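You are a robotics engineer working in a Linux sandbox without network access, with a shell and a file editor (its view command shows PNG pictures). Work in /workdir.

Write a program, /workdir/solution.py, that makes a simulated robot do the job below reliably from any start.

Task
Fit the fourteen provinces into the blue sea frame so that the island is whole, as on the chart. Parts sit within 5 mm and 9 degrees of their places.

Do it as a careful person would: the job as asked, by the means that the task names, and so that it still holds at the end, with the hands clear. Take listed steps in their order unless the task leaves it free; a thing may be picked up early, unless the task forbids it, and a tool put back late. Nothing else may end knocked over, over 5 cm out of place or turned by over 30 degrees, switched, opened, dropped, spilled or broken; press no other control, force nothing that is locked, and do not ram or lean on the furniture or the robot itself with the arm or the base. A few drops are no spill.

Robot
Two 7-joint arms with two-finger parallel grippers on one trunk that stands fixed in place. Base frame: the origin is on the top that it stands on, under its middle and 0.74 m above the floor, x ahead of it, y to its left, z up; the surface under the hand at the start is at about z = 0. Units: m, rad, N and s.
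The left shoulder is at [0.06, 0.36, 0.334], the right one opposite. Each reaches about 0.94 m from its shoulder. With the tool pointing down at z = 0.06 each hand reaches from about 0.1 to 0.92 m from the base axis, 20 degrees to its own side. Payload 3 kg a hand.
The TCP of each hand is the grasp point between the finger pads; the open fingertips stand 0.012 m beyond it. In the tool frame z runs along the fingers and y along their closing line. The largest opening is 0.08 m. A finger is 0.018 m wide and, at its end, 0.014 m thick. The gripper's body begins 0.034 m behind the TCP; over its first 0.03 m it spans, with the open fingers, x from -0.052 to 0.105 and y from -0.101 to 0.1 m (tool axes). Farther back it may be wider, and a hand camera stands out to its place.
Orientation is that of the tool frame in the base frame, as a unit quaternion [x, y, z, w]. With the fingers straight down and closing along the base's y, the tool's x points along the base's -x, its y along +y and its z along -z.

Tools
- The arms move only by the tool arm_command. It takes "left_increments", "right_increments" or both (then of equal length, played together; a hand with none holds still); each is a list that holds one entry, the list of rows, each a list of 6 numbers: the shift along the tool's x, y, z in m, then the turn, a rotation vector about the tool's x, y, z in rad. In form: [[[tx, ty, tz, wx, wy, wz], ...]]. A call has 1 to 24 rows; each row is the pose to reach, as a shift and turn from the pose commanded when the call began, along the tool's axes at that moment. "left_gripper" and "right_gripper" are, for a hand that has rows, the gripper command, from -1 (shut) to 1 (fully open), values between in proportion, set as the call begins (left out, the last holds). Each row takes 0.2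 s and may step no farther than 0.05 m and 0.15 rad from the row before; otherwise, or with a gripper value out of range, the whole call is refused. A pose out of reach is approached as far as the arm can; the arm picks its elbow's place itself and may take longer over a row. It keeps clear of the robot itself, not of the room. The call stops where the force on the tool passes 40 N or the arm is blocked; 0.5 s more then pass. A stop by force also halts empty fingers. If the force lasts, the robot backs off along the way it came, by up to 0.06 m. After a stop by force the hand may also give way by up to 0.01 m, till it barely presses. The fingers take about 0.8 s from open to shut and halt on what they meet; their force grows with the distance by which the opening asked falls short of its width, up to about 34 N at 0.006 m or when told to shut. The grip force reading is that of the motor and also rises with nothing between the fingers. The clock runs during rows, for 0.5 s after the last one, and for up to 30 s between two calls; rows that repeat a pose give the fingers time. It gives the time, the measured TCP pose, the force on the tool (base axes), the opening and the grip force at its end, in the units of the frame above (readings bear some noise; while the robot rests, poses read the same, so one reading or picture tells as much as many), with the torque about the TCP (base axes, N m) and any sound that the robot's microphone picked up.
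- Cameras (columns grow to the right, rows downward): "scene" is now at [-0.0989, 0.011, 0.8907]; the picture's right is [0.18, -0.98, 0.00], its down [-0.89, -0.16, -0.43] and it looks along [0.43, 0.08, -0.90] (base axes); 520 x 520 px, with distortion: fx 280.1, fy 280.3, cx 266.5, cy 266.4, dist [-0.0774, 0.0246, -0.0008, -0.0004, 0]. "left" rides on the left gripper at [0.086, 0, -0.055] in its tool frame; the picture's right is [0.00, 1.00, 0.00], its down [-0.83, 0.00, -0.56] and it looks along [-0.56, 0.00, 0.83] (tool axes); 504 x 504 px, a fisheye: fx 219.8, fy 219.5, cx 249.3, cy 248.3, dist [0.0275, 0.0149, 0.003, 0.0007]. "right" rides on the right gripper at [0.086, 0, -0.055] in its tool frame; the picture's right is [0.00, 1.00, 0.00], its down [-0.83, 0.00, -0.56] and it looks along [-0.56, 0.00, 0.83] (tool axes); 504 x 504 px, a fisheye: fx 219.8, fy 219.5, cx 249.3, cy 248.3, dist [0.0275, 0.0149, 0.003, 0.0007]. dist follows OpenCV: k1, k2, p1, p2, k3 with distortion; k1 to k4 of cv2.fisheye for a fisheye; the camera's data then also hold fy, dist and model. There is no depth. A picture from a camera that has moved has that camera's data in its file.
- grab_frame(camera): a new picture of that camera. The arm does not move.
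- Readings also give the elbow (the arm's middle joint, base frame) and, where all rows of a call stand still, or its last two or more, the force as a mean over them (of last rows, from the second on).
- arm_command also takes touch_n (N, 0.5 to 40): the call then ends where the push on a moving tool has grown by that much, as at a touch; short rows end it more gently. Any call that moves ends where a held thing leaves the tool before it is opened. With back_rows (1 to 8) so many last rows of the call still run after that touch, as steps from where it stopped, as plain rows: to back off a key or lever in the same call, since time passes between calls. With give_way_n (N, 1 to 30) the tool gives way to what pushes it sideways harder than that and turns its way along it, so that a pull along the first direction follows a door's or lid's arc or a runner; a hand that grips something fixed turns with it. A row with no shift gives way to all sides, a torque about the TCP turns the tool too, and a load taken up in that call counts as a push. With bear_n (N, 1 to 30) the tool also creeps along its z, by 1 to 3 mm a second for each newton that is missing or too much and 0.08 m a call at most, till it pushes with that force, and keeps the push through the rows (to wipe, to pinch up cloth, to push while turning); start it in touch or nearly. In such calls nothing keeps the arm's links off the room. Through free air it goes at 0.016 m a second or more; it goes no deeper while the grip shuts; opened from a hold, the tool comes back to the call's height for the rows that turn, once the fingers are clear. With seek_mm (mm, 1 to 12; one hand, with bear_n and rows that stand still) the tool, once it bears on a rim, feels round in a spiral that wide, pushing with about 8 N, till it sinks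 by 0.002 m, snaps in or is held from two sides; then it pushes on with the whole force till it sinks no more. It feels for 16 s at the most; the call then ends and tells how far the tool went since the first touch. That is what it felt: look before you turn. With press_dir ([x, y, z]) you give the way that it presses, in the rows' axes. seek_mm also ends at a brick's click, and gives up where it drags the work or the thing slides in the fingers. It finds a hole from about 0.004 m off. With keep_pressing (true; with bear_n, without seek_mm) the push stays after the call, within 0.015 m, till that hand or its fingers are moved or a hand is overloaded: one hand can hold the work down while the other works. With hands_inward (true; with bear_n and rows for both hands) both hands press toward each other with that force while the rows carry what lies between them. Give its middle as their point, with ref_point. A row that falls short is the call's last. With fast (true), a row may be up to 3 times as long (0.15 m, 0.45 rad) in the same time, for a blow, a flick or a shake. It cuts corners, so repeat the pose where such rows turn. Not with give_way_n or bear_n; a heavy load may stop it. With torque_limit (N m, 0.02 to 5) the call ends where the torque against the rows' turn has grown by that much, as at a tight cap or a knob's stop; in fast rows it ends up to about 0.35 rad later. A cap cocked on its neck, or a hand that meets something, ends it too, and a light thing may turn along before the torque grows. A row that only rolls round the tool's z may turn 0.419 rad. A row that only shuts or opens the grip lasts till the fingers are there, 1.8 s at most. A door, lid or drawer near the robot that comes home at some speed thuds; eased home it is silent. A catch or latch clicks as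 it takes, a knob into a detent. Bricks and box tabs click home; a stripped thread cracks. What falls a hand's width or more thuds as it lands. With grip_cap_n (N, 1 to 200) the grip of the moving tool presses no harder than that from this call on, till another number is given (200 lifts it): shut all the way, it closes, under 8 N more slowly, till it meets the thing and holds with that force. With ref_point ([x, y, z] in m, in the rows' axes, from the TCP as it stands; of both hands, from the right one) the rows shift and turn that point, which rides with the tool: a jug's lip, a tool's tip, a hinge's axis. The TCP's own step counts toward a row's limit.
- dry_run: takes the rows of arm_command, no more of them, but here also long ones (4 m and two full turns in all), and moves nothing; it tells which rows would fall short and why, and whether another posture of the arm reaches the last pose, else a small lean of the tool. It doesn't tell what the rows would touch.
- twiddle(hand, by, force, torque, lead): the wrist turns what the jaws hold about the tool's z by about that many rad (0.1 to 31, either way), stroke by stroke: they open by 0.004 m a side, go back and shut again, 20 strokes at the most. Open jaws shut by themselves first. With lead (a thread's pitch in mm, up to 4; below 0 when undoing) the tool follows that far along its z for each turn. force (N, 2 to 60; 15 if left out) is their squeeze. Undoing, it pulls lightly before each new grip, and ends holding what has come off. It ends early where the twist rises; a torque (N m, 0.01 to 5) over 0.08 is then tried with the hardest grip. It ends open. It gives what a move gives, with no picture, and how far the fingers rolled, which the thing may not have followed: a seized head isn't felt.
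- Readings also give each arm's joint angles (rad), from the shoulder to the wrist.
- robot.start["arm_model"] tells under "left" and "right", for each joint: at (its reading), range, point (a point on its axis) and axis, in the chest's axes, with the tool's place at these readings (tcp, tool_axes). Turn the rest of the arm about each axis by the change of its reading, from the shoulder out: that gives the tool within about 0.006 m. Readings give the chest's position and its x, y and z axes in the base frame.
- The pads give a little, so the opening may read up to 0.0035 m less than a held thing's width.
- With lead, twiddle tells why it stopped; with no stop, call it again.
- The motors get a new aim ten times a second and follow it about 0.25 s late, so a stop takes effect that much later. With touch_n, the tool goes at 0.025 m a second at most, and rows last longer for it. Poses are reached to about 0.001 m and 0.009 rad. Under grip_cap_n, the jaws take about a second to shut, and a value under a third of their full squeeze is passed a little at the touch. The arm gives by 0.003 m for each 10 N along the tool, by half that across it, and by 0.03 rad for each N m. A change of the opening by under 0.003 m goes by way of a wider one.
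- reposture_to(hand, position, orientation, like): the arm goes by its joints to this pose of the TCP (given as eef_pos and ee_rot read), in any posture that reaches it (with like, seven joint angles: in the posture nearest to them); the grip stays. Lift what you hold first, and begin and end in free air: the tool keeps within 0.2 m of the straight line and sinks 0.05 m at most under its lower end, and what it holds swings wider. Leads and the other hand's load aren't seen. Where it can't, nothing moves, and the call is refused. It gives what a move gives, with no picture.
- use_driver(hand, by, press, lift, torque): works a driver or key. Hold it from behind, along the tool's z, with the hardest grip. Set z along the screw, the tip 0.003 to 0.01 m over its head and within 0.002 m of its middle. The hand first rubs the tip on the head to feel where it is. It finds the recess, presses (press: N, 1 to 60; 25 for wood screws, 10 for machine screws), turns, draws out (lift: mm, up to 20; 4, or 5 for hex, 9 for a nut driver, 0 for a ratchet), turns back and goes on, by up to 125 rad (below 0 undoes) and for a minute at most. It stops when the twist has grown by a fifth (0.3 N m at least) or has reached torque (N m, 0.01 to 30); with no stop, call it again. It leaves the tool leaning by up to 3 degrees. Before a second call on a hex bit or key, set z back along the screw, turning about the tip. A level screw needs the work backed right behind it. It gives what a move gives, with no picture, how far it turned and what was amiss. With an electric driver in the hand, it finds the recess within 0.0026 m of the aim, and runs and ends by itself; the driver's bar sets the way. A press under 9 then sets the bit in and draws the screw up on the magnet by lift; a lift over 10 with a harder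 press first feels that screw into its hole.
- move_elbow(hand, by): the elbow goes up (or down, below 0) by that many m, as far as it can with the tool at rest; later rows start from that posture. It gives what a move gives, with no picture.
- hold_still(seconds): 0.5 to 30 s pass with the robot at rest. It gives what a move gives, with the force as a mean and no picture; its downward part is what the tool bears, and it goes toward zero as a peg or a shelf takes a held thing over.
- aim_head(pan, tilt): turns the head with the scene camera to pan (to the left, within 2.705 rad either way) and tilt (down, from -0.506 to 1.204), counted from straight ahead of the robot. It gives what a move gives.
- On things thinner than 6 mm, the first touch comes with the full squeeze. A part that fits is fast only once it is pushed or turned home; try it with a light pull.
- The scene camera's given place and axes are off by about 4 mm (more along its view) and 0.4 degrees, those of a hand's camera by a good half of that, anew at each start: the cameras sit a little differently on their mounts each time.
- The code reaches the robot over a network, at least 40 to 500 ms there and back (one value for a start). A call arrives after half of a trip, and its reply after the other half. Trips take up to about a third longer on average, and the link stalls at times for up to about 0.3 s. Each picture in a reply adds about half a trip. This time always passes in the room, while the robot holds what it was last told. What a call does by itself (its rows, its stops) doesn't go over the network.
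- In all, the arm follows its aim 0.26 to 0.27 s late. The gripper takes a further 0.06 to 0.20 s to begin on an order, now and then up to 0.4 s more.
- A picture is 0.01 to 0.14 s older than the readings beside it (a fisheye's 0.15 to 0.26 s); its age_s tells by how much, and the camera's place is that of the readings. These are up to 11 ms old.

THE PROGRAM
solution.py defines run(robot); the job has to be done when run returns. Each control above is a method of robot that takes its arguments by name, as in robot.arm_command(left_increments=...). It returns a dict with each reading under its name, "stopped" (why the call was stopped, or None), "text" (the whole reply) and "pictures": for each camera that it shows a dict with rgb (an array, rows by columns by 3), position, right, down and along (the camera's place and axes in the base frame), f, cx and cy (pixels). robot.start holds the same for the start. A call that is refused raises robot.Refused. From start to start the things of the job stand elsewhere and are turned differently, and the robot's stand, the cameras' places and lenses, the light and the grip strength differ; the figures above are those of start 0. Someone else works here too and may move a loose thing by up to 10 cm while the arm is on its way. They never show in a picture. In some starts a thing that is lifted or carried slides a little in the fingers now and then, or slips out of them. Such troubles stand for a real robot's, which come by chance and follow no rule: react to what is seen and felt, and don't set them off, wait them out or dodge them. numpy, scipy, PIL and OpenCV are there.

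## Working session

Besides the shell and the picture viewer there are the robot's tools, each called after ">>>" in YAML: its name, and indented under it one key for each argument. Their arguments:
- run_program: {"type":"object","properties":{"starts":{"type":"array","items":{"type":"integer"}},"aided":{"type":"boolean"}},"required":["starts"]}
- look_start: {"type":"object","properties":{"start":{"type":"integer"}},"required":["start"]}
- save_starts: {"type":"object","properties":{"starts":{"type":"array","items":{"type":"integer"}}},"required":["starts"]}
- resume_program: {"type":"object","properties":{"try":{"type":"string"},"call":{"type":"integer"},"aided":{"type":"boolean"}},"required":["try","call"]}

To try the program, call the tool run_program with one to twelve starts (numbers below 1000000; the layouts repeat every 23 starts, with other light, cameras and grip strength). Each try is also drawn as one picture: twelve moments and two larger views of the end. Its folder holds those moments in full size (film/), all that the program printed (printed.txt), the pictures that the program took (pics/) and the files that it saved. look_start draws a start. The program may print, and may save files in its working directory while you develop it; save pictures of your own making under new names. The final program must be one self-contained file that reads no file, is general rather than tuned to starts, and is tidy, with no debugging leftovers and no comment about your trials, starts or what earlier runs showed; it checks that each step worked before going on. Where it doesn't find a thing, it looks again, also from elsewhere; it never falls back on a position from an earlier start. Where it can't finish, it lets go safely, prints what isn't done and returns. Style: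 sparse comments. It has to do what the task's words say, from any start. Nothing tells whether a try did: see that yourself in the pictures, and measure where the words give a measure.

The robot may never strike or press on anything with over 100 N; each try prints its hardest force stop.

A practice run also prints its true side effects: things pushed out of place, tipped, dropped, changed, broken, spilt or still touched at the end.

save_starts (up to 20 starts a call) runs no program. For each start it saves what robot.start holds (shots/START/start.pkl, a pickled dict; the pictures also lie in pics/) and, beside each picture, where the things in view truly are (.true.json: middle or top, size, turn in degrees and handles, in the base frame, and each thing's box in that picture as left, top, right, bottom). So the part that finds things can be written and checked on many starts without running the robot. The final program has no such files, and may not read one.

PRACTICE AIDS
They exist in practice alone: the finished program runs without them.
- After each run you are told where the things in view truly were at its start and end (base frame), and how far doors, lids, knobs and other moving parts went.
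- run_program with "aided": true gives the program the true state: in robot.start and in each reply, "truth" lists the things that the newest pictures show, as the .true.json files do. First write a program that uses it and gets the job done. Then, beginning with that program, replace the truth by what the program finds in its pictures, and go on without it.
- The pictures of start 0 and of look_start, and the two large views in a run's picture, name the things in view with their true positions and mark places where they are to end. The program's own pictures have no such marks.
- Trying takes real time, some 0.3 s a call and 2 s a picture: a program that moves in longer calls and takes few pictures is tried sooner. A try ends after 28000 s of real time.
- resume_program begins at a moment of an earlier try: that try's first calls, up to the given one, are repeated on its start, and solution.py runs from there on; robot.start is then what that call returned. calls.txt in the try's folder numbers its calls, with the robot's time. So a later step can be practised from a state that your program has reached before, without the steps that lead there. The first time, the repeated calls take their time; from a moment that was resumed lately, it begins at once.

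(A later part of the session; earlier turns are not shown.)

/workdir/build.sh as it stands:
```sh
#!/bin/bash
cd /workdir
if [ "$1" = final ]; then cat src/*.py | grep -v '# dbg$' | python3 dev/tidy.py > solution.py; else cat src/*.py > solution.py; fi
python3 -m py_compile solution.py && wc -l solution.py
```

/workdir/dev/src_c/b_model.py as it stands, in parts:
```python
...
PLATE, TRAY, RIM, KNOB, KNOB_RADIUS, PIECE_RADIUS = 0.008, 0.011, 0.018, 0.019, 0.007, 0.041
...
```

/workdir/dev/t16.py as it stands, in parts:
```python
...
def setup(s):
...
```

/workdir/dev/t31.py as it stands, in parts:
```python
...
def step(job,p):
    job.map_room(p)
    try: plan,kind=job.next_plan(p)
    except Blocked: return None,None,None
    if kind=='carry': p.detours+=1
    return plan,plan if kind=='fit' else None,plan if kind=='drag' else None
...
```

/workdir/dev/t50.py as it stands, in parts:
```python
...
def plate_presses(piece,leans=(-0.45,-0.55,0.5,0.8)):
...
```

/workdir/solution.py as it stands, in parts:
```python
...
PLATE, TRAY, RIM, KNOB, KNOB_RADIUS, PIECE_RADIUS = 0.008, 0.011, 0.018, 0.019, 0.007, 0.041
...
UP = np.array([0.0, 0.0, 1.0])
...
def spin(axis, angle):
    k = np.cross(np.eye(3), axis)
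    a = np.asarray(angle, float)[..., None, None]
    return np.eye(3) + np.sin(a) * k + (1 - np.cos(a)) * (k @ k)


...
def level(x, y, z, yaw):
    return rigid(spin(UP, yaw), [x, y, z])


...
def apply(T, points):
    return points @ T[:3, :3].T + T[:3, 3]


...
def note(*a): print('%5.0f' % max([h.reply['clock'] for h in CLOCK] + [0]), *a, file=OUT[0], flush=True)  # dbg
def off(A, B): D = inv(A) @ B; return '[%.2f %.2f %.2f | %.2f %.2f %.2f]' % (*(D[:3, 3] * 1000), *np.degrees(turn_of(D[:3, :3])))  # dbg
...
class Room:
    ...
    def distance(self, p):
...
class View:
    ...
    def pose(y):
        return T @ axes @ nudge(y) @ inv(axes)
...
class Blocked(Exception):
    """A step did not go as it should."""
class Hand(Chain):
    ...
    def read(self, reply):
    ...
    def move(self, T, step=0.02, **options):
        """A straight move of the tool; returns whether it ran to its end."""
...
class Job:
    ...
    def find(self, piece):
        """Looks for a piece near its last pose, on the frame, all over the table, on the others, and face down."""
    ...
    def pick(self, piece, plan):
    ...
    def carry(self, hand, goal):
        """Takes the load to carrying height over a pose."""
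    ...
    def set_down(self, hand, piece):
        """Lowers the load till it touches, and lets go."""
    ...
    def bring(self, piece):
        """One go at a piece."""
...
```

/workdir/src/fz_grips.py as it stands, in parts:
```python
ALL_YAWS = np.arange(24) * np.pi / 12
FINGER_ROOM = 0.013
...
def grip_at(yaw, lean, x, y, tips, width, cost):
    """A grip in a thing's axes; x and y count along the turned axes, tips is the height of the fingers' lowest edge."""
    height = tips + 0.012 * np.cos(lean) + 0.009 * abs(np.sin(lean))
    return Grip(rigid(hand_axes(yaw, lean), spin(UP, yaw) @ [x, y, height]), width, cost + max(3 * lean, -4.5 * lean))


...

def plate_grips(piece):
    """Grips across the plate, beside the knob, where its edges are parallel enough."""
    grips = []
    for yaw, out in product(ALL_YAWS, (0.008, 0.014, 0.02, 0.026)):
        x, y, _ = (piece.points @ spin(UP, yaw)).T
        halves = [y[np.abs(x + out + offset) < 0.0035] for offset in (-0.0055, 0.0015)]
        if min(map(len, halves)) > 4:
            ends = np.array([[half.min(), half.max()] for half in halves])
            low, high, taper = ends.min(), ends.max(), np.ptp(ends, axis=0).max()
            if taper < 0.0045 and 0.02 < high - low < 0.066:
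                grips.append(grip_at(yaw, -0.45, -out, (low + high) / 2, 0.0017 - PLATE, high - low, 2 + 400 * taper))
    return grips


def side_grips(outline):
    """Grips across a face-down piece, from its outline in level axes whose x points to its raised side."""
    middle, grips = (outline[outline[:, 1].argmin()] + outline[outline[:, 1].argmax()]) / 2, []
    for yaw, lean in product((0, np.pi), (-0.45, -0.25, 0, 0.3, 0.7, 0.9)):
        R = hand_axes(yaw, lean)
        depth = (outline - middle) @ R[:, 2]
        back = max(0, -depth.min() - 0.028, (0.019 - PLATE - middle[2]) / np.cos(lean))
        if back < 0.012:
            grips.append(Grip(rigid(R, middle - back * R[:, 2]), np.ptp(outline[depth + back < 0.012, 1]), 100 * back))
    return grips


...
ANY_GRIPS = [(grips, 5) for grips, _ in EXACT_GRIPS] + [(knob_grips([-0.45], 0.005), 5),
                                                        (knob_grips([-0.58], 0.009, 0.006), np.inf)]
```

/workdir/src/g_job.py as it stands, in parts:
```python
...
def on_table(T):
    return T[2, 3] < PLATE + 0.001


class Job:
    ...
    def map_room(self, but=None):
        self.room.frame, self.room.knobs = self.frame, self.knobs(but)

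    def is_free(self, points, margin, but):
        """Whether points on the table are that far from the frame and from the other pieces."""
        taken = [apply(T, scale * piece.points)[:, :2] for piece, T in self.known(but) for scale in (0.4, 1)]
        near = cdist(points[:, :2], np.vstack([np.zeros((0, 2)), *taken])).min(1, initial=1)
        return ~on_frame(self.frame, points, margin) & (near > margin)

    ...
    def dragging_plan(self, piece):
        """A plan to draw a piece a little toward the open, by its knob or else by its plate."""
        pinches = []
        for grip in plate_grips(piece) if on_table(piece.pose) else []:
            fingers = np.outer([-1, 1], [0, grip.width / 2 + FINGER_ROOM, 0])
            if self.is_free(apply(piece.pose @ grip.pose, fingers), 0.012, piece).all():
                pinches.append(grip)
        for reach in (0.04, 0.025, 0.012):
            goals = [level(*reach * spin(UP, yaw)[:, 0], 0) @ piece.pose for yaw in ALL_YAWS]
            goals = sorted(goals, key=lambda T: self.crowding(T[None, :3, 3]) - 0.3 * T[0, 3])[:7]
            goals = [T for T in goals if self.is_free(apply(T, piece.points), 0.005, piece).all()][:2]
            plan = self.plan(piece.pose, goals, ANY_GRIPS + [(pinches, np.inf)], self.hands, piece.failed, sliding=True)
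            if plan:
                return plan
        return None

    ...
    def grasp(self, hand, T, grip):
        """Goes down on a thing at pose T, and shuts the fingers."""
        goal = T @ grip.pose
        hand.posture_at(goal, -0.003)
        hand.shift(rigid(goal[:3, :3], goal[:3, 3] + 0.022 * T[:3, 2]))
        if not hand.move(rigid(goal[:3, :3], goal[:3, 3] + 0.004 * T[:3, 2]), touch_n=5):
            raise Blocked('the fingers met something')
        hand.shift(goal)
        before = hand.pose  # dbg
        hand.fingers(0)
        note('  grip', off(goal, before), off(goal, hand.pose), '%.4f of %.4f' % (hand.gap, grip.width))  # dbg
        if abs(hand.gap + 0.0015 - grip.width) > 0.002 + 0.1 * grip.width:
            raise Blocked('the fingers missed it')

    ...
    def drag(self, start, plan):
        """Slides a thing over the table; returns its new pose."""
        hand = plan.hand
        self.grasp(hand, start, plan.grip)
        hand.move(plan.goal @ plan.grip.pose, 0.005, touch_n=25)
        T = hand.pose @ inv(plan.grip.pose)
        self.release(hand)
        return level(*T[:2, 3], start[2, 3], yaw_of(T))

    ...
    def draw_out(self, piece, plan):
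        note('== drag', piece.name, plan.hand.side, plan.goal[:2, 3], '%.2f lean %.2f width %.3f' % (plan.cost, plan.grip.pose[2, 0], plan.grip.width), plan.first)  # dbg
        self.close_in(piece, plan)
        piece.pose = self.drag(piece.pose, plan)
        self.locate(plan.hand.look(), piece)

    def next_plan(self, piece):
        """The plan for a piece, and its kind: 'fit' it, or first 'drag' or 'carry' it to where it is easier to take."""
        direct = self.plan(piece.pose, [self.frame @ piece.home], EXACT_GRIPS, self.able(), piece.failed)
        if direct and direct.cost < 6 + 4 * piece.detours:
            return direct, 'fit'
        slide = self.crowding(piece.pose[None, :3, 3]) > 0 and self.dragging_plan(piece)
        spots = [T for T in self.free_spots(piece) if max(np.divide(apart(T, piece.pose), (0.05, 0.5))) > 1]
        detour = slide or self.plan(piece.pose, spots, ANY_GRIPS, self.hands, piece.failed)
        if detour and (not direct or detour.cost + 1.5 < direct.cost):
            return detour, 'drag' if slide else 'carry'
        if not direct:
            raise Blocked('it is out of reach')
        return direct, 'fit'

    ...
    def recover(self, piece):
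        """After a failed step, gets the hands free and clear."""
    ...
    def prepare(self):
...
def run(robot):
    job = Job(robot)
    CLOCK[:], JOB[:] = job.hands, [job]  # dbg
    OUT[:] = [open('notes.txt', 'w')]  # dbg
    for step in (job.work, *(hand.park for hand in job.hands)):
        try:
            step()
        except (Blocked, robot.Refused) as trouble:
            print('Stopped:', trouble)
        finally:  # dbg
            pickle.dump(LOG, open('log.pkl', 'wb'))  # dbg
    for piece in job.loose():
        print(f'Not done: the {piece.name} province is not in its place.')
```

```bash
cd /workdir && python3 - <<'EOF'
def sub(f,a,b):
    s=open(f).read(); assert s.count(a)==1,(f,a,s.count(a)); open(f,'w').write(s.replace(a,b))
f='src/fz_grips.py'
s=open(f).read(); a=s.index('def plate_grips'); b=s.index('def side_grips')
s=s[:a]+'''def plate_presses(piece):
    """Grips of no width: the fingertips bear on the plate near its edge, leaning away from the knob."""
    presses = []
    for yaw, lean in product(ALL_YAWS, (-0.55, -0.45, 0.5, 0.8)):
        points = piece.points @ spin(UP, yaw)
        x, y, _ = points[np.argmax(points[:, 0] * lean)]
        out = abs(x) - 0.005 - 0.009 * np.cos(lean)
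        if out - 0.009 * np.cos(lean) > KNOB_RADIUS + 0.001:
            presses.append(grip_at(yaw, lean, out * np.sign(lean) + 0.012 * np.sin(lean), y, 0, 0, 2))
    return presses


'''+s[b:]
open(f,'w').write(s)
f='src/g_job.py'
sub(f,'''        pinches = []
        for grip in plate_grips(piece) if on_table(piece.pose) else []:
            fingers = np.outer([-1, 1], [0, grip.width / 2 + FINGER_ROOM, 0])
            if self.is_free(apply(piece.pose @ grip.pose, fingers), 0.012, piece).all():
                pinches.append(grip)
''','''        grip_sets = ANY_GRIPS + [(plate_presses(piece), np.inf)]
''')
sub(f,'''            plan = self.plan(piece.pose, goals, ANY_GRIPS + [(pinches, np.inf)], self.hands, piece.failed, sliding=True)
            if plan:
                return plan
''','''            if plan := self.plan(piece.pose, goals, grip_sets, self.hands, piece.failed, sliding=True):
                return plan
''')
sub(f,'''        if abs(hand.gap + 0.0015 - grip.width) > 0.002 + 0.1 * grip.width:
''','''        if grip.width and not 0.65 < hand.gap / grip.width < 1.14:
''')
sub(f,'''        hand.move(plan.goal @ plan.grip.pose, 0.005, touch_n=25)
''','''        bearing = {'touch_n': 25} if plan.grip.width else {'bear_n': 4, 'press_dir': (-hand.pose[2, :3]).tolist()}
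        hand.move(plan.goal @ plan.grip.pose, 0.005, **bearing)
        note('  dragged', off(plan.goal @ plan.grip.pose, hand.pose), hand.force)  # dbg
''')
sub(f,'''        if not direct:
            raise Blocked('it is out of reach')''','''        if not direct:
            piece.trust = 0
            raise Blocked('it is out of reach')''')
EOF
cat > dev/press.txt <<'EOF'


def work(self):
    self.prepare()
    rng = np.random.default_rng(1)
    for k, piece in enumerate(self.pieces):
        if not piece.trust:
            continue
        self.map_room(piece)
        lean = (-0.55, -0.45, 0.5, 0.8)[k % 4]
        grips = [g for g in plate_presses(piece) if abs(abs(g.pose[2, 0]) - abs(np.sin(lean))) < 0.01]
        goals = [level(*0.04 * spin(UP, yaw)[:, 0], 0) @ piece.pose for yaw in rng.permutation(ALL_YAWS)]
        goals = [T for T in goals if self.is_free(apply(T, piece.points), 0.005, piece).all() and self.room.distance(T[:3, 3]) > 0.06][:2]
        plan = self.plan(piece.pose, goals, [(grips, np.inf)], self.hands, sliding=True)
        if plan:
            try:
                self.draw_out(piece, plan)
                print(piece.name, lean, 'missed goal by', off(plan.goal, piece.pose))
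            except Blocked as trouble:
                print(piece.name, lean, trouble)
                self.recover(piece)


Job.work = work
EOF
./build.sh && cat dev/press.txt >> solution.py && sed -i "s/^    for piece in job.loose():\$/    for piece in []:/" solution.py
```

```text
1544 solution.py
```

>>> run_program:
  starts: [3,14]
  aided: true

```text
start 3: the program ran to its end; ended at 453 s after 301 calls; force stops 0; side effects: none; picture: runs/028_start3/film.png
truly, at the start (base frame, m): blue sea frame middle [0.33, -0.106, 0.009], turned -89.0 degrees; yellow province piece middle [0.281, 0.112, 0.014], turned -177.0 degrees; green province piece middle [0.443, 0.1, 0.014], turned 107.0 degrees; pink province piece middle [0.45, -0.515, 0.014], turned 84.0 degrees; orange province piece middle [0.296, -0.327, 0.014], turned 167.0 degrees; purple province piece middle [0.592, 0.273, 0.014], turned -166.0 degrees; red province piece middle [0.229, 0.309, 0.014], turned 180.0 degrees; teal province piece middle [0.627, 0.161, 0.014], turned -113.0 degrees; yellow province piece middle [0.116, -0.128, 0.014], turned -126.0 degrees; green province piece middle [0.366, -0.422, 0.014], turned -77.0 degrees; pink province piece middle [0.218, 0.207, 0.014], turned 146.0 degrees; orange province piece middle [0.385, 0.367, 0.014], turned -101.0 degrees; red province piece middle [0.424, 0.209, 0.014], turned 166.0 degrees; purple province piece middle [0.483, -0.334, 0.014], turned -81.0 degrees; teal province piece middle [0.268, -0.424, 0.014], turned -116.0 degrees; island chart middle [0.641, -0.11, 0.133], turned -90.0 degrees
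truly, at the end (base frame, m): blue sea frame middle [0.42, -0.144, 0.009], turned -88.0 degrees; yellow province piece middle [0.299, 0.117, 0.014], turned -175.0 degrees; green province piece middle [0.46, 0.077, 0.014], turned 89.0 degrees; pink province piece middle [0.435, -0.483, 0.014], turned 89.0 degrees; orange province piece middle [0.291, -0.322, 0.014], turned 168.0 degrees; purple province piece middle [0.586, 0.26, 0.014], turned -160.0 degrees; red province piece middle [0.236, 0.309, 0.014], turned -180.0 degrees; teal province piece middle [0.622, 0.163, 0.014], turned -116.0 degrees; yellow province piece middle [0.122, -0.138, 0.014], turned -125.0 degrees; green province piece middle [0.361, -0.438, 0.014], turned -77.0 degrees; pink province piece middle [0.219, 0.203, 0.014], turned 147.0 degrees; orange province piece middle [0.371, 0.358, 0.014], turned -103.0 degrees; red province piece middle [0.429, 0.206, 0.014], turned 167.0 degrees; purple province piece middle [0.483, -0.361, 0.014], turned -82.0 degrees; teal province piece middle [0.271, -0.432, 0.014], turned -113.0 degrees; round sand layer middle [0.244, -0.696, 0.006], turned -86.0 degrees
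south-east teal -0.55 missed goal by [-8.44 -30.38 0.00 | 0.00 0.00 2.97]
eastern purple -0.45 missed goal by [-13.20 3.85 0.00 | 0.00 0.00 -0.30]
eastern green 0.5 missed goal by [-20.72 12.41 0.00 | 0.00 0.00 0.44]
southern red 0.8 it is not where it was
north-east pink -0.55 missed goal by [-4.07 2.10 0.00 | 0.00 0.00 5.19]
inland yellow -0.45 missed goal by [-13.81 -25.20 0.00 | 0.00 0.00 0.44]
inland teal 0.5 it is not where it was
northern green 0.8 missed goal by [4.55 15.13 0.00 | 0.00 0.00 -18.29]
north-west yellow -0.55 missed goal by [18.79 3.51 0.00 | 0.00 0.00 1.41]
inland red -0.45 it is not where it was
southern orange 0.5 missed goal by [-24.29 12.72 0.00 | 0.00 0.00 -2.60]
western purple 0.8 missed goal by [18.67 -26.97 0.00 | 0.00 0.00 4.77]
western orange -0.55 it is not where it was
south-west pink -0.45 it is not where it was

start 14: the program ran to its end; ended at 419 s after 296 calls; force stops 0; side effects: none; picture: runs/028_start14/film.png
truly, at the start (base frame, m): blue sea frame middle [0.335, -0.018, 0.009], turned -90.0 degrees; yellow province piece middle [0.308, 0.314, 0.014], turned 179.0 degrees; green province piece middle [0.438, 0.422, 0.014], turned 169.0 degrees; pink province piece middle [0.53, -0.336, 0.014], turned 80.0 degrees; orange province piece middle [0.245, -0.223, 0.014], turned 154.0 degrees; purple province piece middle [0.249, 0.239, 0.014], turned 7.0 degrees; red province piece middle [0.313, 0.384, 0.014], turned 173.0 degrees; teal province piece middle [0.597, 0.31, 0.014], turned -110.0 degrees; yellow province piece middle [0.366, -0.251, 0.014], turned -73.0 degrees; green province piece middle [0.102, -0.141, 0.014], turned -56.0 degrees; pink province piece middle [0.489, 0.279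, 0.014], turned 115.0 degrees; orange province piece middle [0.149, 0.065, 0.014], turned -79.0 degrees; red province piece middle [0.44, 0.179, 0.014], turned -104.0 degrees; purple province piece middle [0.457, -0.228, 0.014], turned 87.0 degrees; teal province piece middle [0.441, -0.434, 0.014], turned -25.0 degrees; island chart middle [0.652, -0.013, 0.133], turned -90.0 degrees
truly, at the end (base frame, m): blue sea frame middle [0.335, -0.018, 0.009], turned -90.0 degrees; yellow province piece middle [0.315, 0.315, 0.014], turned -178.0 degrees; green province piece middle [0.443, 0.415, 0.014], turned 174.0 degrees; pink province piece middle [0.518, -0.305, 0.014], turned 82.0 degrees; orange province piece middle [0.265, -0.238, 0.014], turned 157.0 degrees; purple province piece middle [0.245, 0.233, 0.014], turned 7.0 degrees; red province piece middle [0.322, 0.386, 0.014], turned 171.0 degrees; teal province piece middle [0.61, 0.325, 0.013], turned -109.0 degrees; yellow province piece middle [0.372, -0.262, 0.014], turned -81.0 degrees; green province piece middle [0.128, -0.141, 0.014], turned -53.0 degrees; pink province piece middle [0.403, 0.275, 0.014], turned 134.0 degrees; orange province piece middle [0.135, 0.089, 0.014], turned -78.0 degrees; red province piece middle [0.468, 0.157, 0.014], turned -102.0 degrees; purple province piece middle [0.459, -0.255, 0.014], turned 85.0 degrees; teal province piece middle [0.449, -0.444, 0.014], turned -32.0 degrees
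south-east teal -0.55 missed goal by [-27.77 12.15 0.00 | 0.00 0.00 -7.49]
eastern purple -0.45 missed goal by [16.13 -1.85 0.00 | 0.00 0.00 -1.21]
eastern green 0.5 missed goal by [-8.28 -12.48 0.00 | 0.00 0.00 2.98]
southern red 0.8 missed goal by [-4.83 -3.80 0.00 | 0.00 0.00 2.48]
north-east pink -0.55 missed goal by [-3.93 0.32 0.00 | 0.00 0.00 1.70]
inland yellow -0.45 it is not where it was
inland teal 0.5 missed goal by [17.21 -10.08 0.00 | 0.00 0.00 0.78]
northern green 0.8 it is not where it was
north-west yellow -0.55 it is not where it was
inland red -0.45 it is not where it was
southern orange 0.5 missed goal by [10.91 3.07 0.00 | 0.00 0.00 1.27]
western purple 0.8 missed goal by [18.55 26.91 0.00 | 0.00 0.00 -0.48]
western orange -0.55 missed goal by [17.25 1.78 0.00 | 0.00 0.00 4.00]
south-west pink -0.45 it is not where it was
```

```bash
cd /workdir && grep -E '== drag|dragged|  grip|locate' runs/028_start14/notes.txt | cut -c1-120 | awk '/== drag/{printf "\n%s ", substr($0,14,75)} /dragged/{printf "%s", substr($0,16)}' | cut -c1-180
```

```text
 south-east teal right [ 0.469 -0.468] 9.65 lean -0.52 width 0.000 [ 0.044   [1.48 0.53 2.77 | -0.15 -0.10 0.20] [-0.5 -0.1  1.1]
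 eastern purple right [ 0.455 -0.268] 5.17 lean -0.43 width 0.000 [ 0.13     [0.44 0.27 -0.30 | 0.06 0.01 -0.40] [-0.4  1.2  4.6]
 eastern green left [ 0.141 -0.143] 4.58 lean 0.48 width 0.000 [0.488 0.598  [-1.37 0.45 1.81 | -0.02 0.10 0.28] [ 1.2 -0.3 -0.2]
 southern red right [0.472 0.15 ] 6.29 lean 0.72 width 0.000 [ 1.13   0.927  [0.36 0.17 -0.04 | -0.19 -0.08 0.23] [-0.6  1.2  3. ]
 north-east pink right [ 0.517 -0.302] 10.03 lean -0.52 width 0.000 [-0.915  [-0.06 -0.37 -0.16 | 0.04 -0.02 0.07] [ 1.  -1.8  2.4]
 inland yellow right [ 0.377 -0.295] 4.71 lean -0.43 width 0.000 [-0.458  0  [1.54 0.32 3.39 | -0.05 0.01 -0.34] [-0.7 -0.5 -0.7]
 inland teal left [0.622 0.34 ] 5.11 lean 0.48 width 0.000 [-0.613  0.518    [-0.32 0.54 1.59 | 0.14 -0.12 0.32] [ 0.6 -0.2  0.2]
 northern green left [0.475 0.397] 5.63 lean 0.72 width 0.000 [-0.666  0.46  [-0.55 -0.61 1.76 | -0.13 0.08 0.04] [ 0.3 -0.1  0. ]
 north-west yellow left [0.346 0.324] 9.68 lean -0.52 width 0.000 [-0.142    [3.29 0.24 5.18 | 0.18 0.05 0.24] [0.2 0.7 0. ]
 inland red left [0.352 0.392] 4.42 lean -0.43 width 0.000 [ 0.143  0.103 -  [1.80 -0.62 4.82 | -0.23 0.09 -0.09] [ 0.9 -0.3  0.1]
 southern orange right [0.129 0.094] 4.20 lean 0.48 width 0.000 [ 1.418  0.  [-0.10 0.05 0.23 | 0.19 -0.17 -0.38] [0.5 0.  2.3]
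 western purple left [0.228 0.204] 5.58 lean 0.72 width 0.000 [ 0.71   0.25  [-1.21 0.20 1.50 | -0.26 -0.10 0.09] [-0.2 -0.3  0. ]
 western orange left [ 0.283 -0.241] 9.88 lean -0.52 width 0.000 [ 0.85   0  [1.96 0.63 3.53 | 0.04 -0.08 -0.02] [ 0.2  0.3 -0.2]
 south-west pink left [0.452 0.269] 4.95 lean -0.43 width 0.000 [-0.617  0. 
```

```bash
cd /workdir && sed -i 's/y, 0, 0, 2))/y, 0, 0, 8))/' src/fz_grips.py && cat > dev/t51.py <<'EOF'
exec(open('/workdir/dev/t31.py').read().rsplit('if __name__',1)[0])
seed=int(sys.argv[1]); rng=np.random.default_rng(seed)
for n in range(int(sys.argv[2])):
    s=[7,19,12,1,2,18,15,13][rng.integers(8)]
    job=setup(s); p=job.pieces[rng.integers(14)]
    for h in job.hands: h.calibrated=True
    while True:
        c,r0,r1=[(job.hands[0].foot,.118,.16),(job.hands[0].foot,.118,.16),(job.hands[1].foot,.118,.16),(np.zeros(3),.09,.13)][rng.integers(4)]
        r,a=rng.uniform(r0,r1),rng.uniform(-2.3,2.3); xy=c+r*spin(UP,a)[:,0]
        if xy[0]>-0.03 and job.is_free(xy[None],0.045,p).all() and job.room.span[0]+.07<xy[1]<job.room.span[1]-.07: break
    p.pose=level(*xy[:2],PLATE,rng.uniform(-3,3)); o=''; t=time.time()
    for k in range(7):
        plan,direct,slide=step(job,p)
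        if plan is None: o+='[NONE %s]'%p.pose[:2,3].round(3); break
        if plan is direct: o+=' fit'; break
        if plan is slide and not plan.grip.width:
            o+='P'; p.pose=level(*(0.3*(plan.goal-p.pose)[:2,3]),0,0)@p.pose
        else: o+='D' if plan is slide else 'S'; p.pose=plan.goal
    print(s,c[:2].round(2),'r%.3f a%.0f'%(r,np.degrees(a)),o,'%.0fs'%(time.time()-t),flush=True)
EOF
time (python3 dev/t51.py 1 20 > /tmp/a.txt & python3 dev/t51.py 2 20 > /tmp/b.txt; wait); paste /tmp/a.txt /tmp/b.txt | column -t -s$'\t'
```

```text
real	2m1.371s
user	3m12.743s
sys	0m3.500s
bash: column: command not found
```

```bash
cd /workdir && cat /tmp/a.txt /tmp/b.txt; ./build.sh
```

```text
1 [0. 0.] r0.091 a67  fit 2s
15 [0.06 0.36] r0.131 a-12 D fit 1s
15 [0.06 0.36] r0.130 a-4 D fit 1s
15 [0.06 0.36] r0.140 a-101 D fit 10s
1 [0.06 0.36] r0.157 a-121 PPS fit 27s
2 [0.06 0.36] r0.121 a37 PD fit 5s
19 [0. 0.] r0.124 a3  fit 1s
12 [0.06 0.36] r0.151 a-81  fit 1s
18 [0.06 0.36] r0.121 a94 P fit 2s
15 [0.06 0.36] r0.130 a-130 PPPD[NONE [-0.061  0.195]] 37s
1 [0.06 0.36] r0.143 a-125 PDS fit 15s
1 [0. 0.] r0.125 a42  fit 0s
15 [0. 0.] r0.098 a87  fit 1s
15 [0.06 0.36] r0.147 a-85  fit 2s
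2 [0.06 0.36] r0.132 a12 PD fit 5s
15 [0. 0.] r0.100 a-64  fit 1s
13 [0. 0.] r0.118 a-98  fit 1s
15 [0.06 0.36] r0.146 a-12 D fit 3s
1 [0.06 0.36] r0.151 a77  fit 1s
13 [0.06 0.36] r0.121 a-3 D fit 1s
15 [0.06 0.36] r0.152 a-108 D fit 13s
12 [0.06 0.36] r0.139 a103  fit 7s
13 [0. 0.] r0.094 a-104 P fit 10s
1 [0.06 0.36] r0.122 a-122 PPP fit 7s
19 [0.06 0.36] r0.156 a88  fit 5s
18 [0. 0.] r0.121 a-24  fit 0s
2 [0.06 0.36] r0.126 a27 P fit 2s
7 [0. 0.] r0.110 a32  fit 0s
1 [0. 0.] r0.113 a31  fit 0s
15 [0. 0.] r0.099 a50  fit 1s
7 [0. 0.] r0.127 a75 S fit 4s
12 [0.06 0.36] r0.118 a86 P fit 2s
15 [ 0.06 -0.36] r0.137 a-48  fit 4s
13 [0.06 0.36] r0.133 a6 D fit 2s
15 [0. 0.] r0.108 a-52  fit 1s
19 [0.06 0.36] r0.156 a122  fit 0s
18 [0.06 0.36] r0.156 a97  fit 4s
18 [0.06 0.36] r0.159 a30  fit 2s
7 [0.06 0.36] r0.134 a-14 DS fit 6s
2 [0. 0.] r0.112 a77  fit 1s
1544 solution.py
```

>>> run_program:
  starts: [7]
  aided: true

```text
start 7: the program ran to its end; ended at 813 s after 591 calls; force stops 0; side effects: none; picture: runs/029_start7/film.png
truly, at the start (base frame, m): blue sea frame middle [0.337, 0.39, 0.009], turned -90.0 degrees; yellow province piece middle [0.341, 0.68, 0.014], turned -157.0 degrees; green province piece middle [0.145, 0.572, 0.014], turned -61.0 degrees; pink province piece middle [0.623, 0.119, 0.014], turned 81.0 degrees; orange province piece middle [0.174, 0.442, 0.014], turned 49.0 degrees; purple province piece middle [0.476, 0.647, 0.014], turned -9.0 degrees; red province piece middle [0.27, 0.8, 0.014], turned 57.0 degrees; teal province piece middle [0.491, 0.395, 0.014], turned -12.0 degrees; yellow province piece middle [0.287, 0.127, 0.014], turned -119.0 degrees; green province piece middle [0.175, 0.065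, 0.014], turned -169.0 degrees; pink province piece middle [0.488, 0.544, 0.014], turned 98.0 degrees; orange province piece middle [0.371, 0.824, 0.014], turned -156.0 degrees; red province piece middle [0.385, 0.592, 0.014], turned -128.0 degrees; purple province piece middle [0.434, 0.154, 0.014], turned 5.0 degrees; teal province piece middle [0.095, 0.233, 0.014], turned 34.0 degrees; lighthouse lantern middle [0.408, -0.136, 0.011], turned 180.0 degrees
truly, at the end (base frame, m): blue sea frame middle [0.337, 0.39, 0.009], turned -90.0 degrees; yellow province piece middle [0.397, 0.436, 0.025], turned -91.0 degrees; green province piece middle [0.388, 0.383, 0.025], turned -90.0 degrees; pink province piece middle [0.397, 0.325, 0.025], turned -90.0 degrees; orange province piece middle [0.348, 0.48, 0.025], turned -90.0 degrees; purple province piece middle [0.313, 0.429, 0.025], turned -90.0 degrees; red province piece middle [0.355, 0.427, 0.025], turned -91.0 degrees; teal province piece middle [0.332, 0.379, 0.025], turned -89.0 degrees; yellow province piece middle [0.356, 0.351, 0.025], turned -90.0 degrees; green province piece middle [0.357, 0.296, 0.025], turned -90.0 degrees; pink province piece middle [0.293, 0.482, 0.025], turned -89.0 degrees; orange province piece middle [0.277, 0.424, 0.025], turned -90.0 degrees; red province piece middle [0.28, 0.374, 0.025], turned -90.0 degrees; purple province piece middle [0.304, 0.332, 0.025], turned -90.0 degrees; teal province piece middle [0.302, 0.288, 0.025], turned -90.0 degrees
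The south-east teal province needs another go: the right arm cannot get there: it found no way there; nothing moved.
The inland teal province needs another go: the left arm cannot take it there.
```

```bash
cd /workdir && grep -E '==|BLOCKED|REFUSED|dragged|OTHER|locate' runs/029_start7/notes.txt | cut -c1-220 | sed -n '1,16p'; grep -B8 -A6 'cannot take' runs/029_start7/notes.txt | cut -c1-220
```

```text
  100 == drag south-east teal right [0.12 0.2 ] 5.83 lean -0.43 width 0.014 [ 0.168  1.383  1.217  2.097 -1.454  0.734 -0.273]
  110   locate 0.75 0.98 [7.10 3.36 0.00 | 0.00 0.00 -0.35] [0.096 0.235 0.008]
  110 REFUSED right [0.1   0.232 0.065] [ 0.164  1.395  1.223  2.098 -1.471  0.747 -0.264] [ 0.173  1.404  1.226  2.073 -1.457  0.752 -0.28 ] [ 0.006 -0.   ] it found no way there; nothing moved
  110 BLOCKED the right arm cannot get there: it found no way there; nothing moved
  112 == drag south-east teal right [0.124 0.207] 7.13 lean -0.43 width 0.014 [ 0.253  1.223  1.168  2.144 -1.882  0.732  0.924]
  117   locate 0.76 1.00 [0.10 -0.07 0.00 | 0.00 0.00 0.04] [0.096 0.235 0.008]
  124   dragged [-0.28 -0.29 -0.07 | -0.17 0.02 0.11] [ 0.3  0.1 -0.5]
  128   locate 0.72 1.00 [0.78 0.15 0.00 | 0.00 0.00 0.06] [0.125 0.207 0.008]
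  128 == south-east teal right direct 2.40 lean 0.00 [ 1.457  0.517  0.     2.128 -0.     0.496 -0.968] [ 1.213  0.855  0.     1.581 -0.     0.706  0.951]
  141   locate 0.76 1.00 [-0.56 -0.64 0.00 | 0.00 0.00 -0.02] [0.125 0.207 0.008]
  170 == eastern purple right direct 1.20 lean 0.00 [ 0.929  0.664  0.     1.851 -0.     0.627 -0.203] [ 1.071  0.992  0.211  1.341 -0.239  0.834  1.873]
  174   locate 0.86 0.95 [-5.21 3.68 0.00 | 0.00 0.00 0.10] [0.437 0.156 0.008]
  177   locate 0.86 0.99 [0.10 0.03 0.00 | 0.00 0.00 -0.02] [0.437 0.156 0.008]
  204 == eastern green right direct 2.11 lean 0.00 [ 0.856  0.318  0.374  2.547 -0.373  0.318  1.64 ] [ 0.991  0.951  0.2    1.417 -0.228  0.796 -0.04 ]
  210   locate 0.91 0.98 [5.41 0.17 0.00 | 0.00 0.00 -0.07] [0.175 0.069 0.008]
  238 == southern red left direct 3.82 lean 0.30 [ 0.524  0.513 -0.99   2.51   0.513  0.703 -0.798] [ 1.544  0.686 -1.287  2.938  1.426  0.929 -0.364]
  377     seat eastern purple     0.80 [-0.15 -0.36 0.00 | 0.00 0.00 0.22] [-0.35 -0.44 0.00 | 0.00 0.00 0.03]
  377     seat eastern green      0.88 [0.35 -0.34 0.00 | 0.00 0.00 0.53] [0.76 -0.53 0.00 | 0.00 0.00 0.52]
  377     seat southern red       0.72 [0.78 -0.42 0.00 | 0.00 0.00 0.46] [0.73 -0.44 0.00 | 0.00 0.00 0.23]
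  377     seat north-east pink    0.89 [0.22 -0.16 0.00 | 0.00 0.00 -1.39] [0.50 -0.13 0.00 | 0.00 0.00 -0.18]
  377     seat inland yellow      0.86 [0.47 0.13 0.00 | 0.00 0.00 0.43] [1.03 0.85 0.00 | 0.00 0.00 0.46]
  377 == inland teal left direct 3.25 lean 0.00 [ 0.841  0.403 -0.768  2.556  0.784  0.396 -0.577] [ 1.498  0.585 -1.106  2.893  1.641  0.517 -2.492]
  401   locate 0.78 0.98 [-2.38 2.92 0.00 | 0.00 0.00 -0.45] [0.489 0.392 0.008]
  407   grip [-0.21 0.24 -0.60 | 0.11 0.00 -0.10] [-0.11 0.24 -0.60 | 0.11 0.00 -0.10] 0.0126 of 0.0140
  410 BLOCKED the left arm cannot take it there
  430   set down [0.341 0.181 0.008]
  434 == inland teal right direct 2.13 lean 0.30 [0.955 0.699 0.114 1.737 0.082 0.98  0.428] [1.002 1.161 0.287 1.077 0.029 0.822 1.873]
  456   locate 0.62 0.97 [0.46 1.60 -0.10 | 0.05 -0.22 0.64] [0.341 0.182 0.008]
  461   grip [-0.01 -1.08 0.13 | -0.16 0.18 0.10] [-0.11 -1.05 -0.01 | -0.13 0.07 0.10] 0.0123 of 0.0140
  468   frame share 0.93 moved [-0.39 0.19 -0.00 | 0.00 0.00 0.03]
  468   load 0.94 gap 0.0123 [-0.97 0.02 -0.00 | 0.00 0.00 -0.07] [-1.10 0.12 0.49 | -0.00 0.65 0.10]
```

```bash
cd /workdir && cat > dev/pocket.txt <<'EOF'


def work(self):
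    self.prepare()
    foot = self.hands[0].foot
    for piece, (r, a) in zip(self.pieces, ((0.135, -112), (0.14, -122), (0.128, -118), (0.125, 10), (0.135, -125))):
        spot = foot + r * spin(UP, np.radians(a))[:, 0]
        self.map_room(piece)
        if not self.is_free(spot[None], 0.045, piece).all():
            print(piece.name, 'spot taken')
        else:
            goals = [level(*spot[:2], PLATE, y) for y in ALL_YAWS[::3]]
            plan = self.plan(piece.pose, goals, ANY_GRIPS, self.hands)
            if not plan:
                print(piece.name, 'no way in')
            else:
                try:
                    self.pick(piece, plan)
                    self.carry(plan.hand, plan.goal)
                    self.set_down(plan.hand, piece)
                    print(piece.name, 'put at', piece.pose[:2, 3])
                except Blocked as trouble:
                    print(piece.name, 'setup', trouble)
                    self.recover(piece)
        for go in range(12):
            if piece.seat is not None or not (piece.trust or self.find(piece)):
                break
            try:
                self.bring(piece)
            except Blocked as trouble:
                note('BLOCKED', trouble)
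                print('   ', trouble)
                self.recover(piece)
        print(piece.name, 'seated' if piece.seat is not None else 'FAILED', go)


Job.work = work
EOF
./build.sh && cat dev/pocket.txt >> solution.py && sed -i "s/^    for piece in job.loose():\$/    for piece in []:/" solution.py
```

```text
1544 solution.py
```

>>> run_program:
  starts: [19,2,7]
  aided: true

```text
start 19: the program ran to its end; ended at 500 s after 288 calls; force stops 0; side effects: none; picture: runs/030_start19/film.png
truly, at the start (base frame, m): blue sea frame middle [0.336, 0.41, 0.009], turned -169.0 degrees; yellow province piece middle [0.35, 0.64, 0.014], turned -165.0 degrees; green province piece middle [0.246, 0.587, 0.014], turned -74.0 degrees; pink province piece middle [0.503, 0.078, 0.014], turned -17.0 degrees; orange province piece middle [0.194, 0.177, 0.014], turned 92.0 degrees; purple province piece middle [0.494, 0.726, 0.014], turned -138.0 degrees; red province piece middle [0.122, 0.684, 0.014], turned -92.0 degrees; teal province piece middle [0.411, 0.817, 0.014], turned 82.0 degrees; yellow province piece middle [0.401, 0.071, 0.014], turned 128.0 degrees; green province piece middle [0.266, 0.047, 0.014], turned -164.0 degrees; pink province piece middle [0.599, 0.708, 0.014], turned -63.0 degrees; orange province piece middle [0.342, 0.721, 0.014], turned 4.0 degrees; red province piece middle [0.436, 0.63, 0.014], turned 26.0 degrees; purple province piece middle [0.49, 0.205, 0.014], turned 63.0 degrees; teal province piece middle [0.328, 0.208, 0.014], turned 43.0 degrees; island chart middle [0.646, 0.382, 0.133], turned -89.0 degrees
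truly, at the end (base frame, m): blue sea frame middle [0.336, 0.41, 0.009], turned -169.0 degrees; yellow province piece middle [0.35, 0.64, 0.014], turned -165.0 degrees; green province piece middle [0.246, 0.587, 0.014], turned -74.0 degrees; pink province piece middle [0.283, 0.339, 0.025], turned -171.0 degrees; orange province piece middle [0.194, 0.177, 0.014], turned 92.0 degrees; purple province piece middle [0.494, 0.726, 0.014], turned -138.0 degrees; red province piece middle [0.122, 0.684, 0.014], turned -92.0 degrees; teal province piece middle [0.411, 0.817, 0.014], turned 82.0 degrees; yellow province piece middle [0.401, 0.071, 0.014], turned 128.0 degrees; green province piece middle [0.247, 0.373, 0.025], turned -170.0 degrees; pink province piece middle [0.599, 0.708, 0.014], turned -63.0 degrees; orange province piece middle [0.342, 0.721, 0.014], turned 4.0 degrees; red province piece middle [0.312, 0.464, 0.025], turned -169.0 degrees; purple province piece middle [-0.03, 0.227, 0.014], turned 133.0 degrees; teal province piece middle [0.23, 0.426, 0.025], turned -170.0 degrees
south-east teal put at [0.009 0.235]
south-east teal seated 2
eastern purple put at [-0.022  0.237]
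    no clear way for the left arm
    no clear way for the left arm
    no clear way for the left arm
    no clear way for the left arm
    no clear way for the left arm
    no clear way for the left arm
    no clear way for the left arm
    no clear way for the left arm
    no clear way for the left arm
    no clear way for the left arm
    no clear way for the left arm
    no clear way for the left arm
eastern purple FAILED 11
eastern green spot taken
eastern green seated 1
southern red spot taken
    the left arm cannot take it there
southern red seated 2
north-east pink spot taken
north-east pink seated 1

start 2: the program ran to its end; ended at 285 s after 145 calls; force stops 0; side effects: none; picture: runs/030_start2/film.png
truly, at the start (base frame, m): blue sea frame middle [0.361, 0.13, 0.009], turned 1.0 degrees; yellow province piece middle [0.344, 0.379, 0.014], turned -166.0 degrees; green province piece middle [0.243, 0.326, 0.014], turned -28.0 degrees; pink province piece middle [0.489, -0.262, 0.014], turned 122.0 degrees; orange province piece middle [0.129, 0.017, 0.014], turned -17.0 degrees; purple province piece middle [0.35, 0.304, 0.014], turned 1.0 degrees; red province piece middle [0.517, 0.377, 0.014], turned 35.0 degrees; teal province piece middle [0.6, 0.501, 0.014], turned 8.0 degrees; yellow province piece middle [0.152, -0.231, 0.014], turned -148.0 degrees; green province piece middle [0.334, -0.176, 0.014], turned -89.0 degrees; pink province piece middle [0.381, 0.488, 0.014], turned 56.0 degrees; orange province piece middle [0.255, 0.535, 0.014], turned 63.0 degrees; red province piece middle [0.426, 0.29, 0.014], turned 5.0 degrees; purple province piece middle [0.445, -0.057, 0.014], turned -136.0 degrees; teal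 province piece middle [0.32, -0.045, 0.014], turned 13.0 degrees; island chart middle [0.649, 0.082, 0.133], turned -91.0 degrees
truly, at the end (base frame, m): blue sea frame middle [0.361, 0.13, 0.009], turned 1.0 degrees; yellow province piece middle [0.344, 0.379, 0.014], turned -166.0 degrees; green province piece middle [0.243, 0.326, 0.014], turned -28.0 degrees; pink province piece middle [0.489, -0.262, 0.014], turned 122.0 degrees; orange province piece middle [0.129, 0.017, 0.014], turned -17.0 degrees; purple province piece middle [0.35, 0.304, 0.014], turned 1.0 degrees; red province piece middle [0.517, 0.377, 0.014], turned 35.0 degrees; teal province piece middle [0.6, 0.501, 0.014], turned 8.0 degrees; yellow province piece middle [0.152, -0.231, 0.014], turned -148.0 degrees; green province piece middle [0.334, -0.176, 0.014], turned -89.0 degrees; pink province piece middle [0.381, 0.488, 0.014], turned 56.0 degrees; red province piece middle [0.426, 0.29, 0.014], turned 5.0 degrees; purple province piece middle [-0.018, 0.238, 0.014], turned -93.0 degrees; teal province piece middle [0.463, 0.097, 0.025], turned 1.0 degrees
south-east teal setup it is not where it was
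south-east teal seated 1
eastern purple put at [-0.019  0.24 ]
    no clear way for the left arm
    the left arm cannot get there: it found no way there; nothing moved
    the left arm cannot get there: it found no way there; nothing moved
    the left arm cannot get there: it found no way there; nothing moved
    the left arm cannot get there: it found no way there; nothing moved
    the left arm cannot get there: it found no way there; nothing moved
    the left arm cannot get there: it found no way there; nothing moved
    the left arm cannot get there: it found no way there; nothing moved
    the left arm cannot get there: it found no way there; nothing moved
    the left arm cannot get there: it found no way there; nothing moved
    the left arm cannot get there: it found no way there; nothing moved
    the left arm cannot get there: it found no way there; nothing moved
eastern purple FAILED 11
eastern green spot taken
    no clear way for the left arm
    no clear way for the left arm
    no clear way for the left arm
    no clear way for the left arm
    no clear way for the left arm
    no clear way for the left arm
    no clear way for the left arm
    no clear way for the left arm
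    no clear way for the left arm
    no clear way for the left arm
    no clear way for the left arm
    no clear way for the left arm
eastern green FAILED 11
southern red no way in
    no clear way for the left arm
    no clear way for the left arm
    no clear way for the left arm
    no clear way for the left arm
    no clear way for the left arm
    no clear way for the left arm
    no clear way for the left arm
    no clear way for the left arm
    no clear way for the left arm
    no clear way for the left arm
    no clear way for the left arm
    no clear way for the left arm
southern red FAILED 11
north-east pink spot taken
    no clear way for the left arm
    no clear way for the left arm
    no clear way for the left arm
    no clear way for the left arm
    no clear way for the left arm
    no clear way for the left arm
    no clear way for the left arm
    no clear way for the left arm
    no clear way for the left arm
    no clear way for the left arm
    no clear way for the left arm
    no clear way for the left arm
north-east pink FAILED 11
Stopped: no clear way for the left arm

start 7: the program ran to its end; ended at 695 s after 423 calls; force stops 0; side effects: none; picture: runs/030_start7/film.png
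truly, at the start (base frame, m): blue sea frame middle [0.337, 0.39, 0.009], turned -90.0 degrees; yellow province piece middle [0.341, 0.68, 0.014], turned -157.0 degrees; green province piece middle [0.145, 0.572, 0.014], turned -61.0 degrees; pink province piece middle [0.623, 0.119, 0.014], turned 81.0 degrees; orange province piece middle [0.174, 0.442, 0.014], turned 49.0 degrees; purple province piece middle [0.476, 0.647, 0.014], turned -9.0 degrees; red province piece middle [0.27, 0.8, 0.014], turned 57.0 degrees; teal province piece middle [0.491, 0.395, 0.014], turned -12.0 degrees; yellow province piece middle [0.287, 0.127, 0.014], turned -119.0 degrees; green province piece middle [0.175, 0.065, 0.014], turned -169.0 degrees; pink province piece middle [0.488, 0.544, 0.014], turned 98.0 degrees; orange province piece middle [0.371, 0.824, 0.014], turned -156.0 degrees; red province piece middle [0.385, 0.592, 0.014], turned -128.0 degrees; purple province piece middle [0.434, 0.154, 0.014], turned 5.0 degrees; teal province piece middle [0.095, 0.233, 0.014], turned 34.0 degrees; lighthouse lantern middle [0.408, -0.136, 0.011], turned 180.0 degrees
truly, at the end (base frame, m): blue sea frame middle [0.337, 0.39, 0.009], turned -90.0 degrees; pink province piece middle [0.397, 0.325, 0.025], turned -91.0 degrees; orange province piece middle [0.174, 0.442, 0.014], turned 49.0 degrees; teal province piece middle [0.491, 0.395, 0.014], turned -12.0 degrees; yellow province piece middle [0.287, 0.127, 0.014], turned -119.0 degrees; green province piece middle [0.356, 0.296, 0.025], turned -90.0 degrees; pink province piece middle [0.488, 0.544, 0.014], turned 98.0 degrees; red province piece middle [0.279, 0.374, 0.025], turned -89.0 degrees; purple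 province piece middle [0.303, 0.333, 0.025], turned -90.0 degrees; teal province piece middle [0.301, 0.288, 0.025], turned -90.0 degrees
south-east teal put at [0.009 0.234]
south-east teal seated 2
eastern purple put at [-0.015  0.241]
    no clear way for the left arm
    no clear way for the left arm
    no clear way for the left arm
    no clear way for the left arm
    no clear way for the left arm
    no clear way for the left arm
    no clear way for the left arm
    no clear way for the left arm
    no clear way for the left arm
eastern purple seated 11
eastern green put at [0.    0.247]
    no clear way for the left arm
    the right arm has no room
    the right arm has no room
eastern green seated 4
southern red spot taken
southern red seated 1
north-east pink no way in
north-east pink seated 1
```

```bash
cd /workdir && grep -vE 'seen|seat |survey' runs/030_start2/notes.txt | cut -c1-250 | sed -n '18,60p'; tail -22 runs/030_start2/calls.txt | cut -c1-260
```

```text
  161   frame share 0.92 moved [0.10 0.01 0.00 | 0.00 0.00 -0.04]
  184   locate 0.74 0.93 [-1.31 -0.11 0.00 | 0.00 0.00 0.08] [ 0.443 -0.059  0.008]
  190   grip [-0.52 -0.16 -0.17 | -0.25 0.02 0.18] [-0.14 -0.01 -0.18 | -0.00 0.03 0.10] 0.0119 of 0.0140
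  198   set down [-0.019  0.24   0.057]
  199 == drag eastern purple left [-0.029  0.201] 6.64 lean 0.64 width 0.014 [-1.867  0.896 -1.627  3.007  0.751  1.299 -0.851]
  218 BLOCKED no clear way for the left arm
  218 == drag eastern purple left [-0.029  0.201] 9.64 lean 0.64 width 0.014 [-1.867  0.896 -1.627  3.007  0.751  1.299 -0.851]
  235 REFUSED left [-0.075  0.437  0.118] [-1.496 -0.204 -1.262  2.932  0.73   1.236  0.328] [-1.602  0.246 -1.53   2.917  0.726  1.402  0.085] [0.016 0.001] it found no way there; nothing moved
  235 BLOCKED the left arm cannot get there: it found no way there; nothing moved
  235 == drag eastern purple left [-0.029  0.201] 12.41 lean 0.64 width 0.014 [-1.867  0.896 -1.627  3.007  0.751  1.299 -0.851]
  247 REFUSED left [-0.022  0.238  0.114] [-2.028  0.403 -1.66   2.896  0.616  1.025 -0.922] [-1.867  0.896 -1.627  3.007  0.751  1.299 -0.851] [0.025 0.001] it found no way there; nothing moved
  247 BLOCKED the left arm cannot get there: it found no way there; nothing moved
  247 == drag eastern purple left [-0.029  0.201] 15.30 lean 0.64 width 0.014 [-1.867  0.896 -1.627  3.007  0.751  1.299 -0.851]
  247 REFUSED left [-0.022  0.238  0.114] [-2.028  0.403 -1.66   2.896  0.616  1.025 -0.922] [-1.867  0.896 -1.627  3.007  0.751  1.299 -0.851] [0.025 0.001] it found no way there; nothing moved
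  247 BLOCKED the left arm cannot get there: it found no way there; nothing moved
  247 == drag eastern purple left [-0.029  0.201] 18.30 lean 0.64 width 0.014 [-1.867  0.896 -1.627  3.007  0.751  1.299 -0.851]
  247 REFUSED left [-0.022  0.238  0.114] [-2.028  0.403 -1.66   2.896  0.616  1.025 -0.922] [-1.867  0.896 -1.627  3.007  0.751  1.299 -0.851] [0.025 0.001] it found no way there; nothing moved
  247 BLOCKED the left arm cannot get there: it found no way there; nothing moved
  247 == drag eastern purple left [-0.029  0.201] 21.30 lean 0.64 width 0.014 [-1.867  0.896 -1.627  3.007  0.751  1.299 -0.851]
  247 REFUSED left [-0.022  0.238  0.114] [-2.028  0.403 -1.66   2.896  0.616  1.025 -0.922] [-1.867  0.896 -1.627  3.007  0.751  1.299 -0.851] [0.025 0.001] it found no way there; nothing moved
  247 BLOCKED the left arm cannot get there: it found no way there; nothing moved
  247 == drag eastern purple left [-0.029  0.201] 24.30 lean 0.64 width 0.014 [-1.867  0.896 -1.627  3.007  0.751  1.299 -0.851]
  247 REFUSED left [-0.022  0.238  0.114] [-2.028  0.403 -1.66   2.896  0.616  1.025 -0.922] [-1.867  0.896 -1.627  3.007  0.751  1.299 -0.851] [0.025 0.001] it found no way there; nothing moved
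  247 BLOCKED the left arm cannot get there: it found no way there; nothing moved
  247 == drag eastern purple left [-0.029  0.201] 27.30 lean 0.64 width 0.014 [-1.867  0.896 -1.627  3.007  0.751  1.299 -0.851]
  247 REFUSED left [-0.022  0.238  0.114] [-2.028  0.403 -1.66   2.896  0.616  1.025 -0.922] [-1.867  0.896 -1.627  3.007  0.751  1.299 -0.851] [0.025 0.001] it found no way there; nothing moved
  247 BLOCKED the left arm cannot get there: it found no way there; nothing moved
  247 == drag eastern purple left [-0.029  0.201] 30.30 lean 0.64 width 0.014 [-1.867  0.896 -1.627  3.007  0.751  1.299 -0.851]
  247 REFUSED left [-0.022  0.238  0.114] [-2.028  0.403 -1.66   2.896  0.616  1.025 -0.922] [-1.867  0.896 -1.627  3.007  0.751  1.299 -0.851] [0.025 0.001] it found no way there; nothing moved
  247 BLOCKED the left arm cannot get there: it found no way there; nothing moved
  247 == drag eastern purple left [-0.029  0.201] 33.30 lean 0.64 width 0.014 [-1.867  0.896 -1.627  3.007  0.751  1.299 -0.851]
  247 REFUSED left [-0.022  0.238  0.114] [-2.028  0.403 -1.66   2.896  0.616  1.025 -0.922] [-1.867  0.896 -1.627  3.007  0.751  1.299 -0.851] [0.025 0.001] it found no way there; nothing moved
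  247 BLOCKED the left arm cannot get there: it found no way there; nothing moved
  247 == drag eastern purple left [-0.029  0.201] 36.30 lean 0.64 width 0.014 [-1.867  0.896 -1.627  3.007  0.751  1.299 -0.851]
  247 REFUSED left [-0.022  0.238  0.114] [-2.028  0.403 -1.66   2.896  0.616  1.025 -0.922] [-1.867  0.896 -1.627  3.007  0.751  1.299 -0.851] [0.025 0.001] it found no way there; nothing moved
  247 BLOCKED the left arm cannot get there: it found no way there; nothing moved
  247 == drag eastern purple left [-0.029  0.201] 39.30 lean 0.64 width 0.014 [-1.867  0.896 -1.627  3.007  0.751  1.299 -0.851]
  247 REFUSED left [-0.022  0.238  0.114] [-2.028  0.403 -1.66   2.896  0.616  1.025 -0.922] [-1.867  0.896 -1.627  3.007  0.751  1.299 -0.851] [0.025 0.001] it found no way there; nothing moved
  247 BLOCKED the left arm cannot get there: it found no way there; nothing moved
  247 == eastern green left direct 1.86 lean 0.00 [ 1.103  0.575  0.     2.018 -0.     0.549 -0.97 ] [ 0.492  0.38   0.     2.538 -0.     0.223 -0.017]
  247 BLOCKED no clear way for the left arm
  247 == eastern green left direct 1.87 lean 0.00 [ 1.103  0.575  0.     2.018 -0.     0.549 -0.446] [ 0.492  0.38   0.     2.538 -0.     0.223  0.507]
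  247 BLOCKED no clear way for the left arm
113 187.2 s arm_command
114 188.3 s reposture_to
115 189.6 s arm_command
116 190.8 s reposture_to
117 192.0 s reposture_to
118 194.3 s reposture_to
119 196.7 s reposture_to
120 198.1 s arm_command
121 199.3 s arm_command
122 206.0 s reposture_to
123 207.4 s reposture_to
124 208.9 s reposture_to
125 210.8 s reposture_to
126 214.0 s reposture_to
127 217.2 s reposture_to
128 218.3 s arm_command
129 232.8 s reposture_to
130 234.6 s reposture_to
131 242.1 s reposture_to
132 243.8 s reposture_to
133 245.2 s reposture_to
134 246.6 s reposture_to
```

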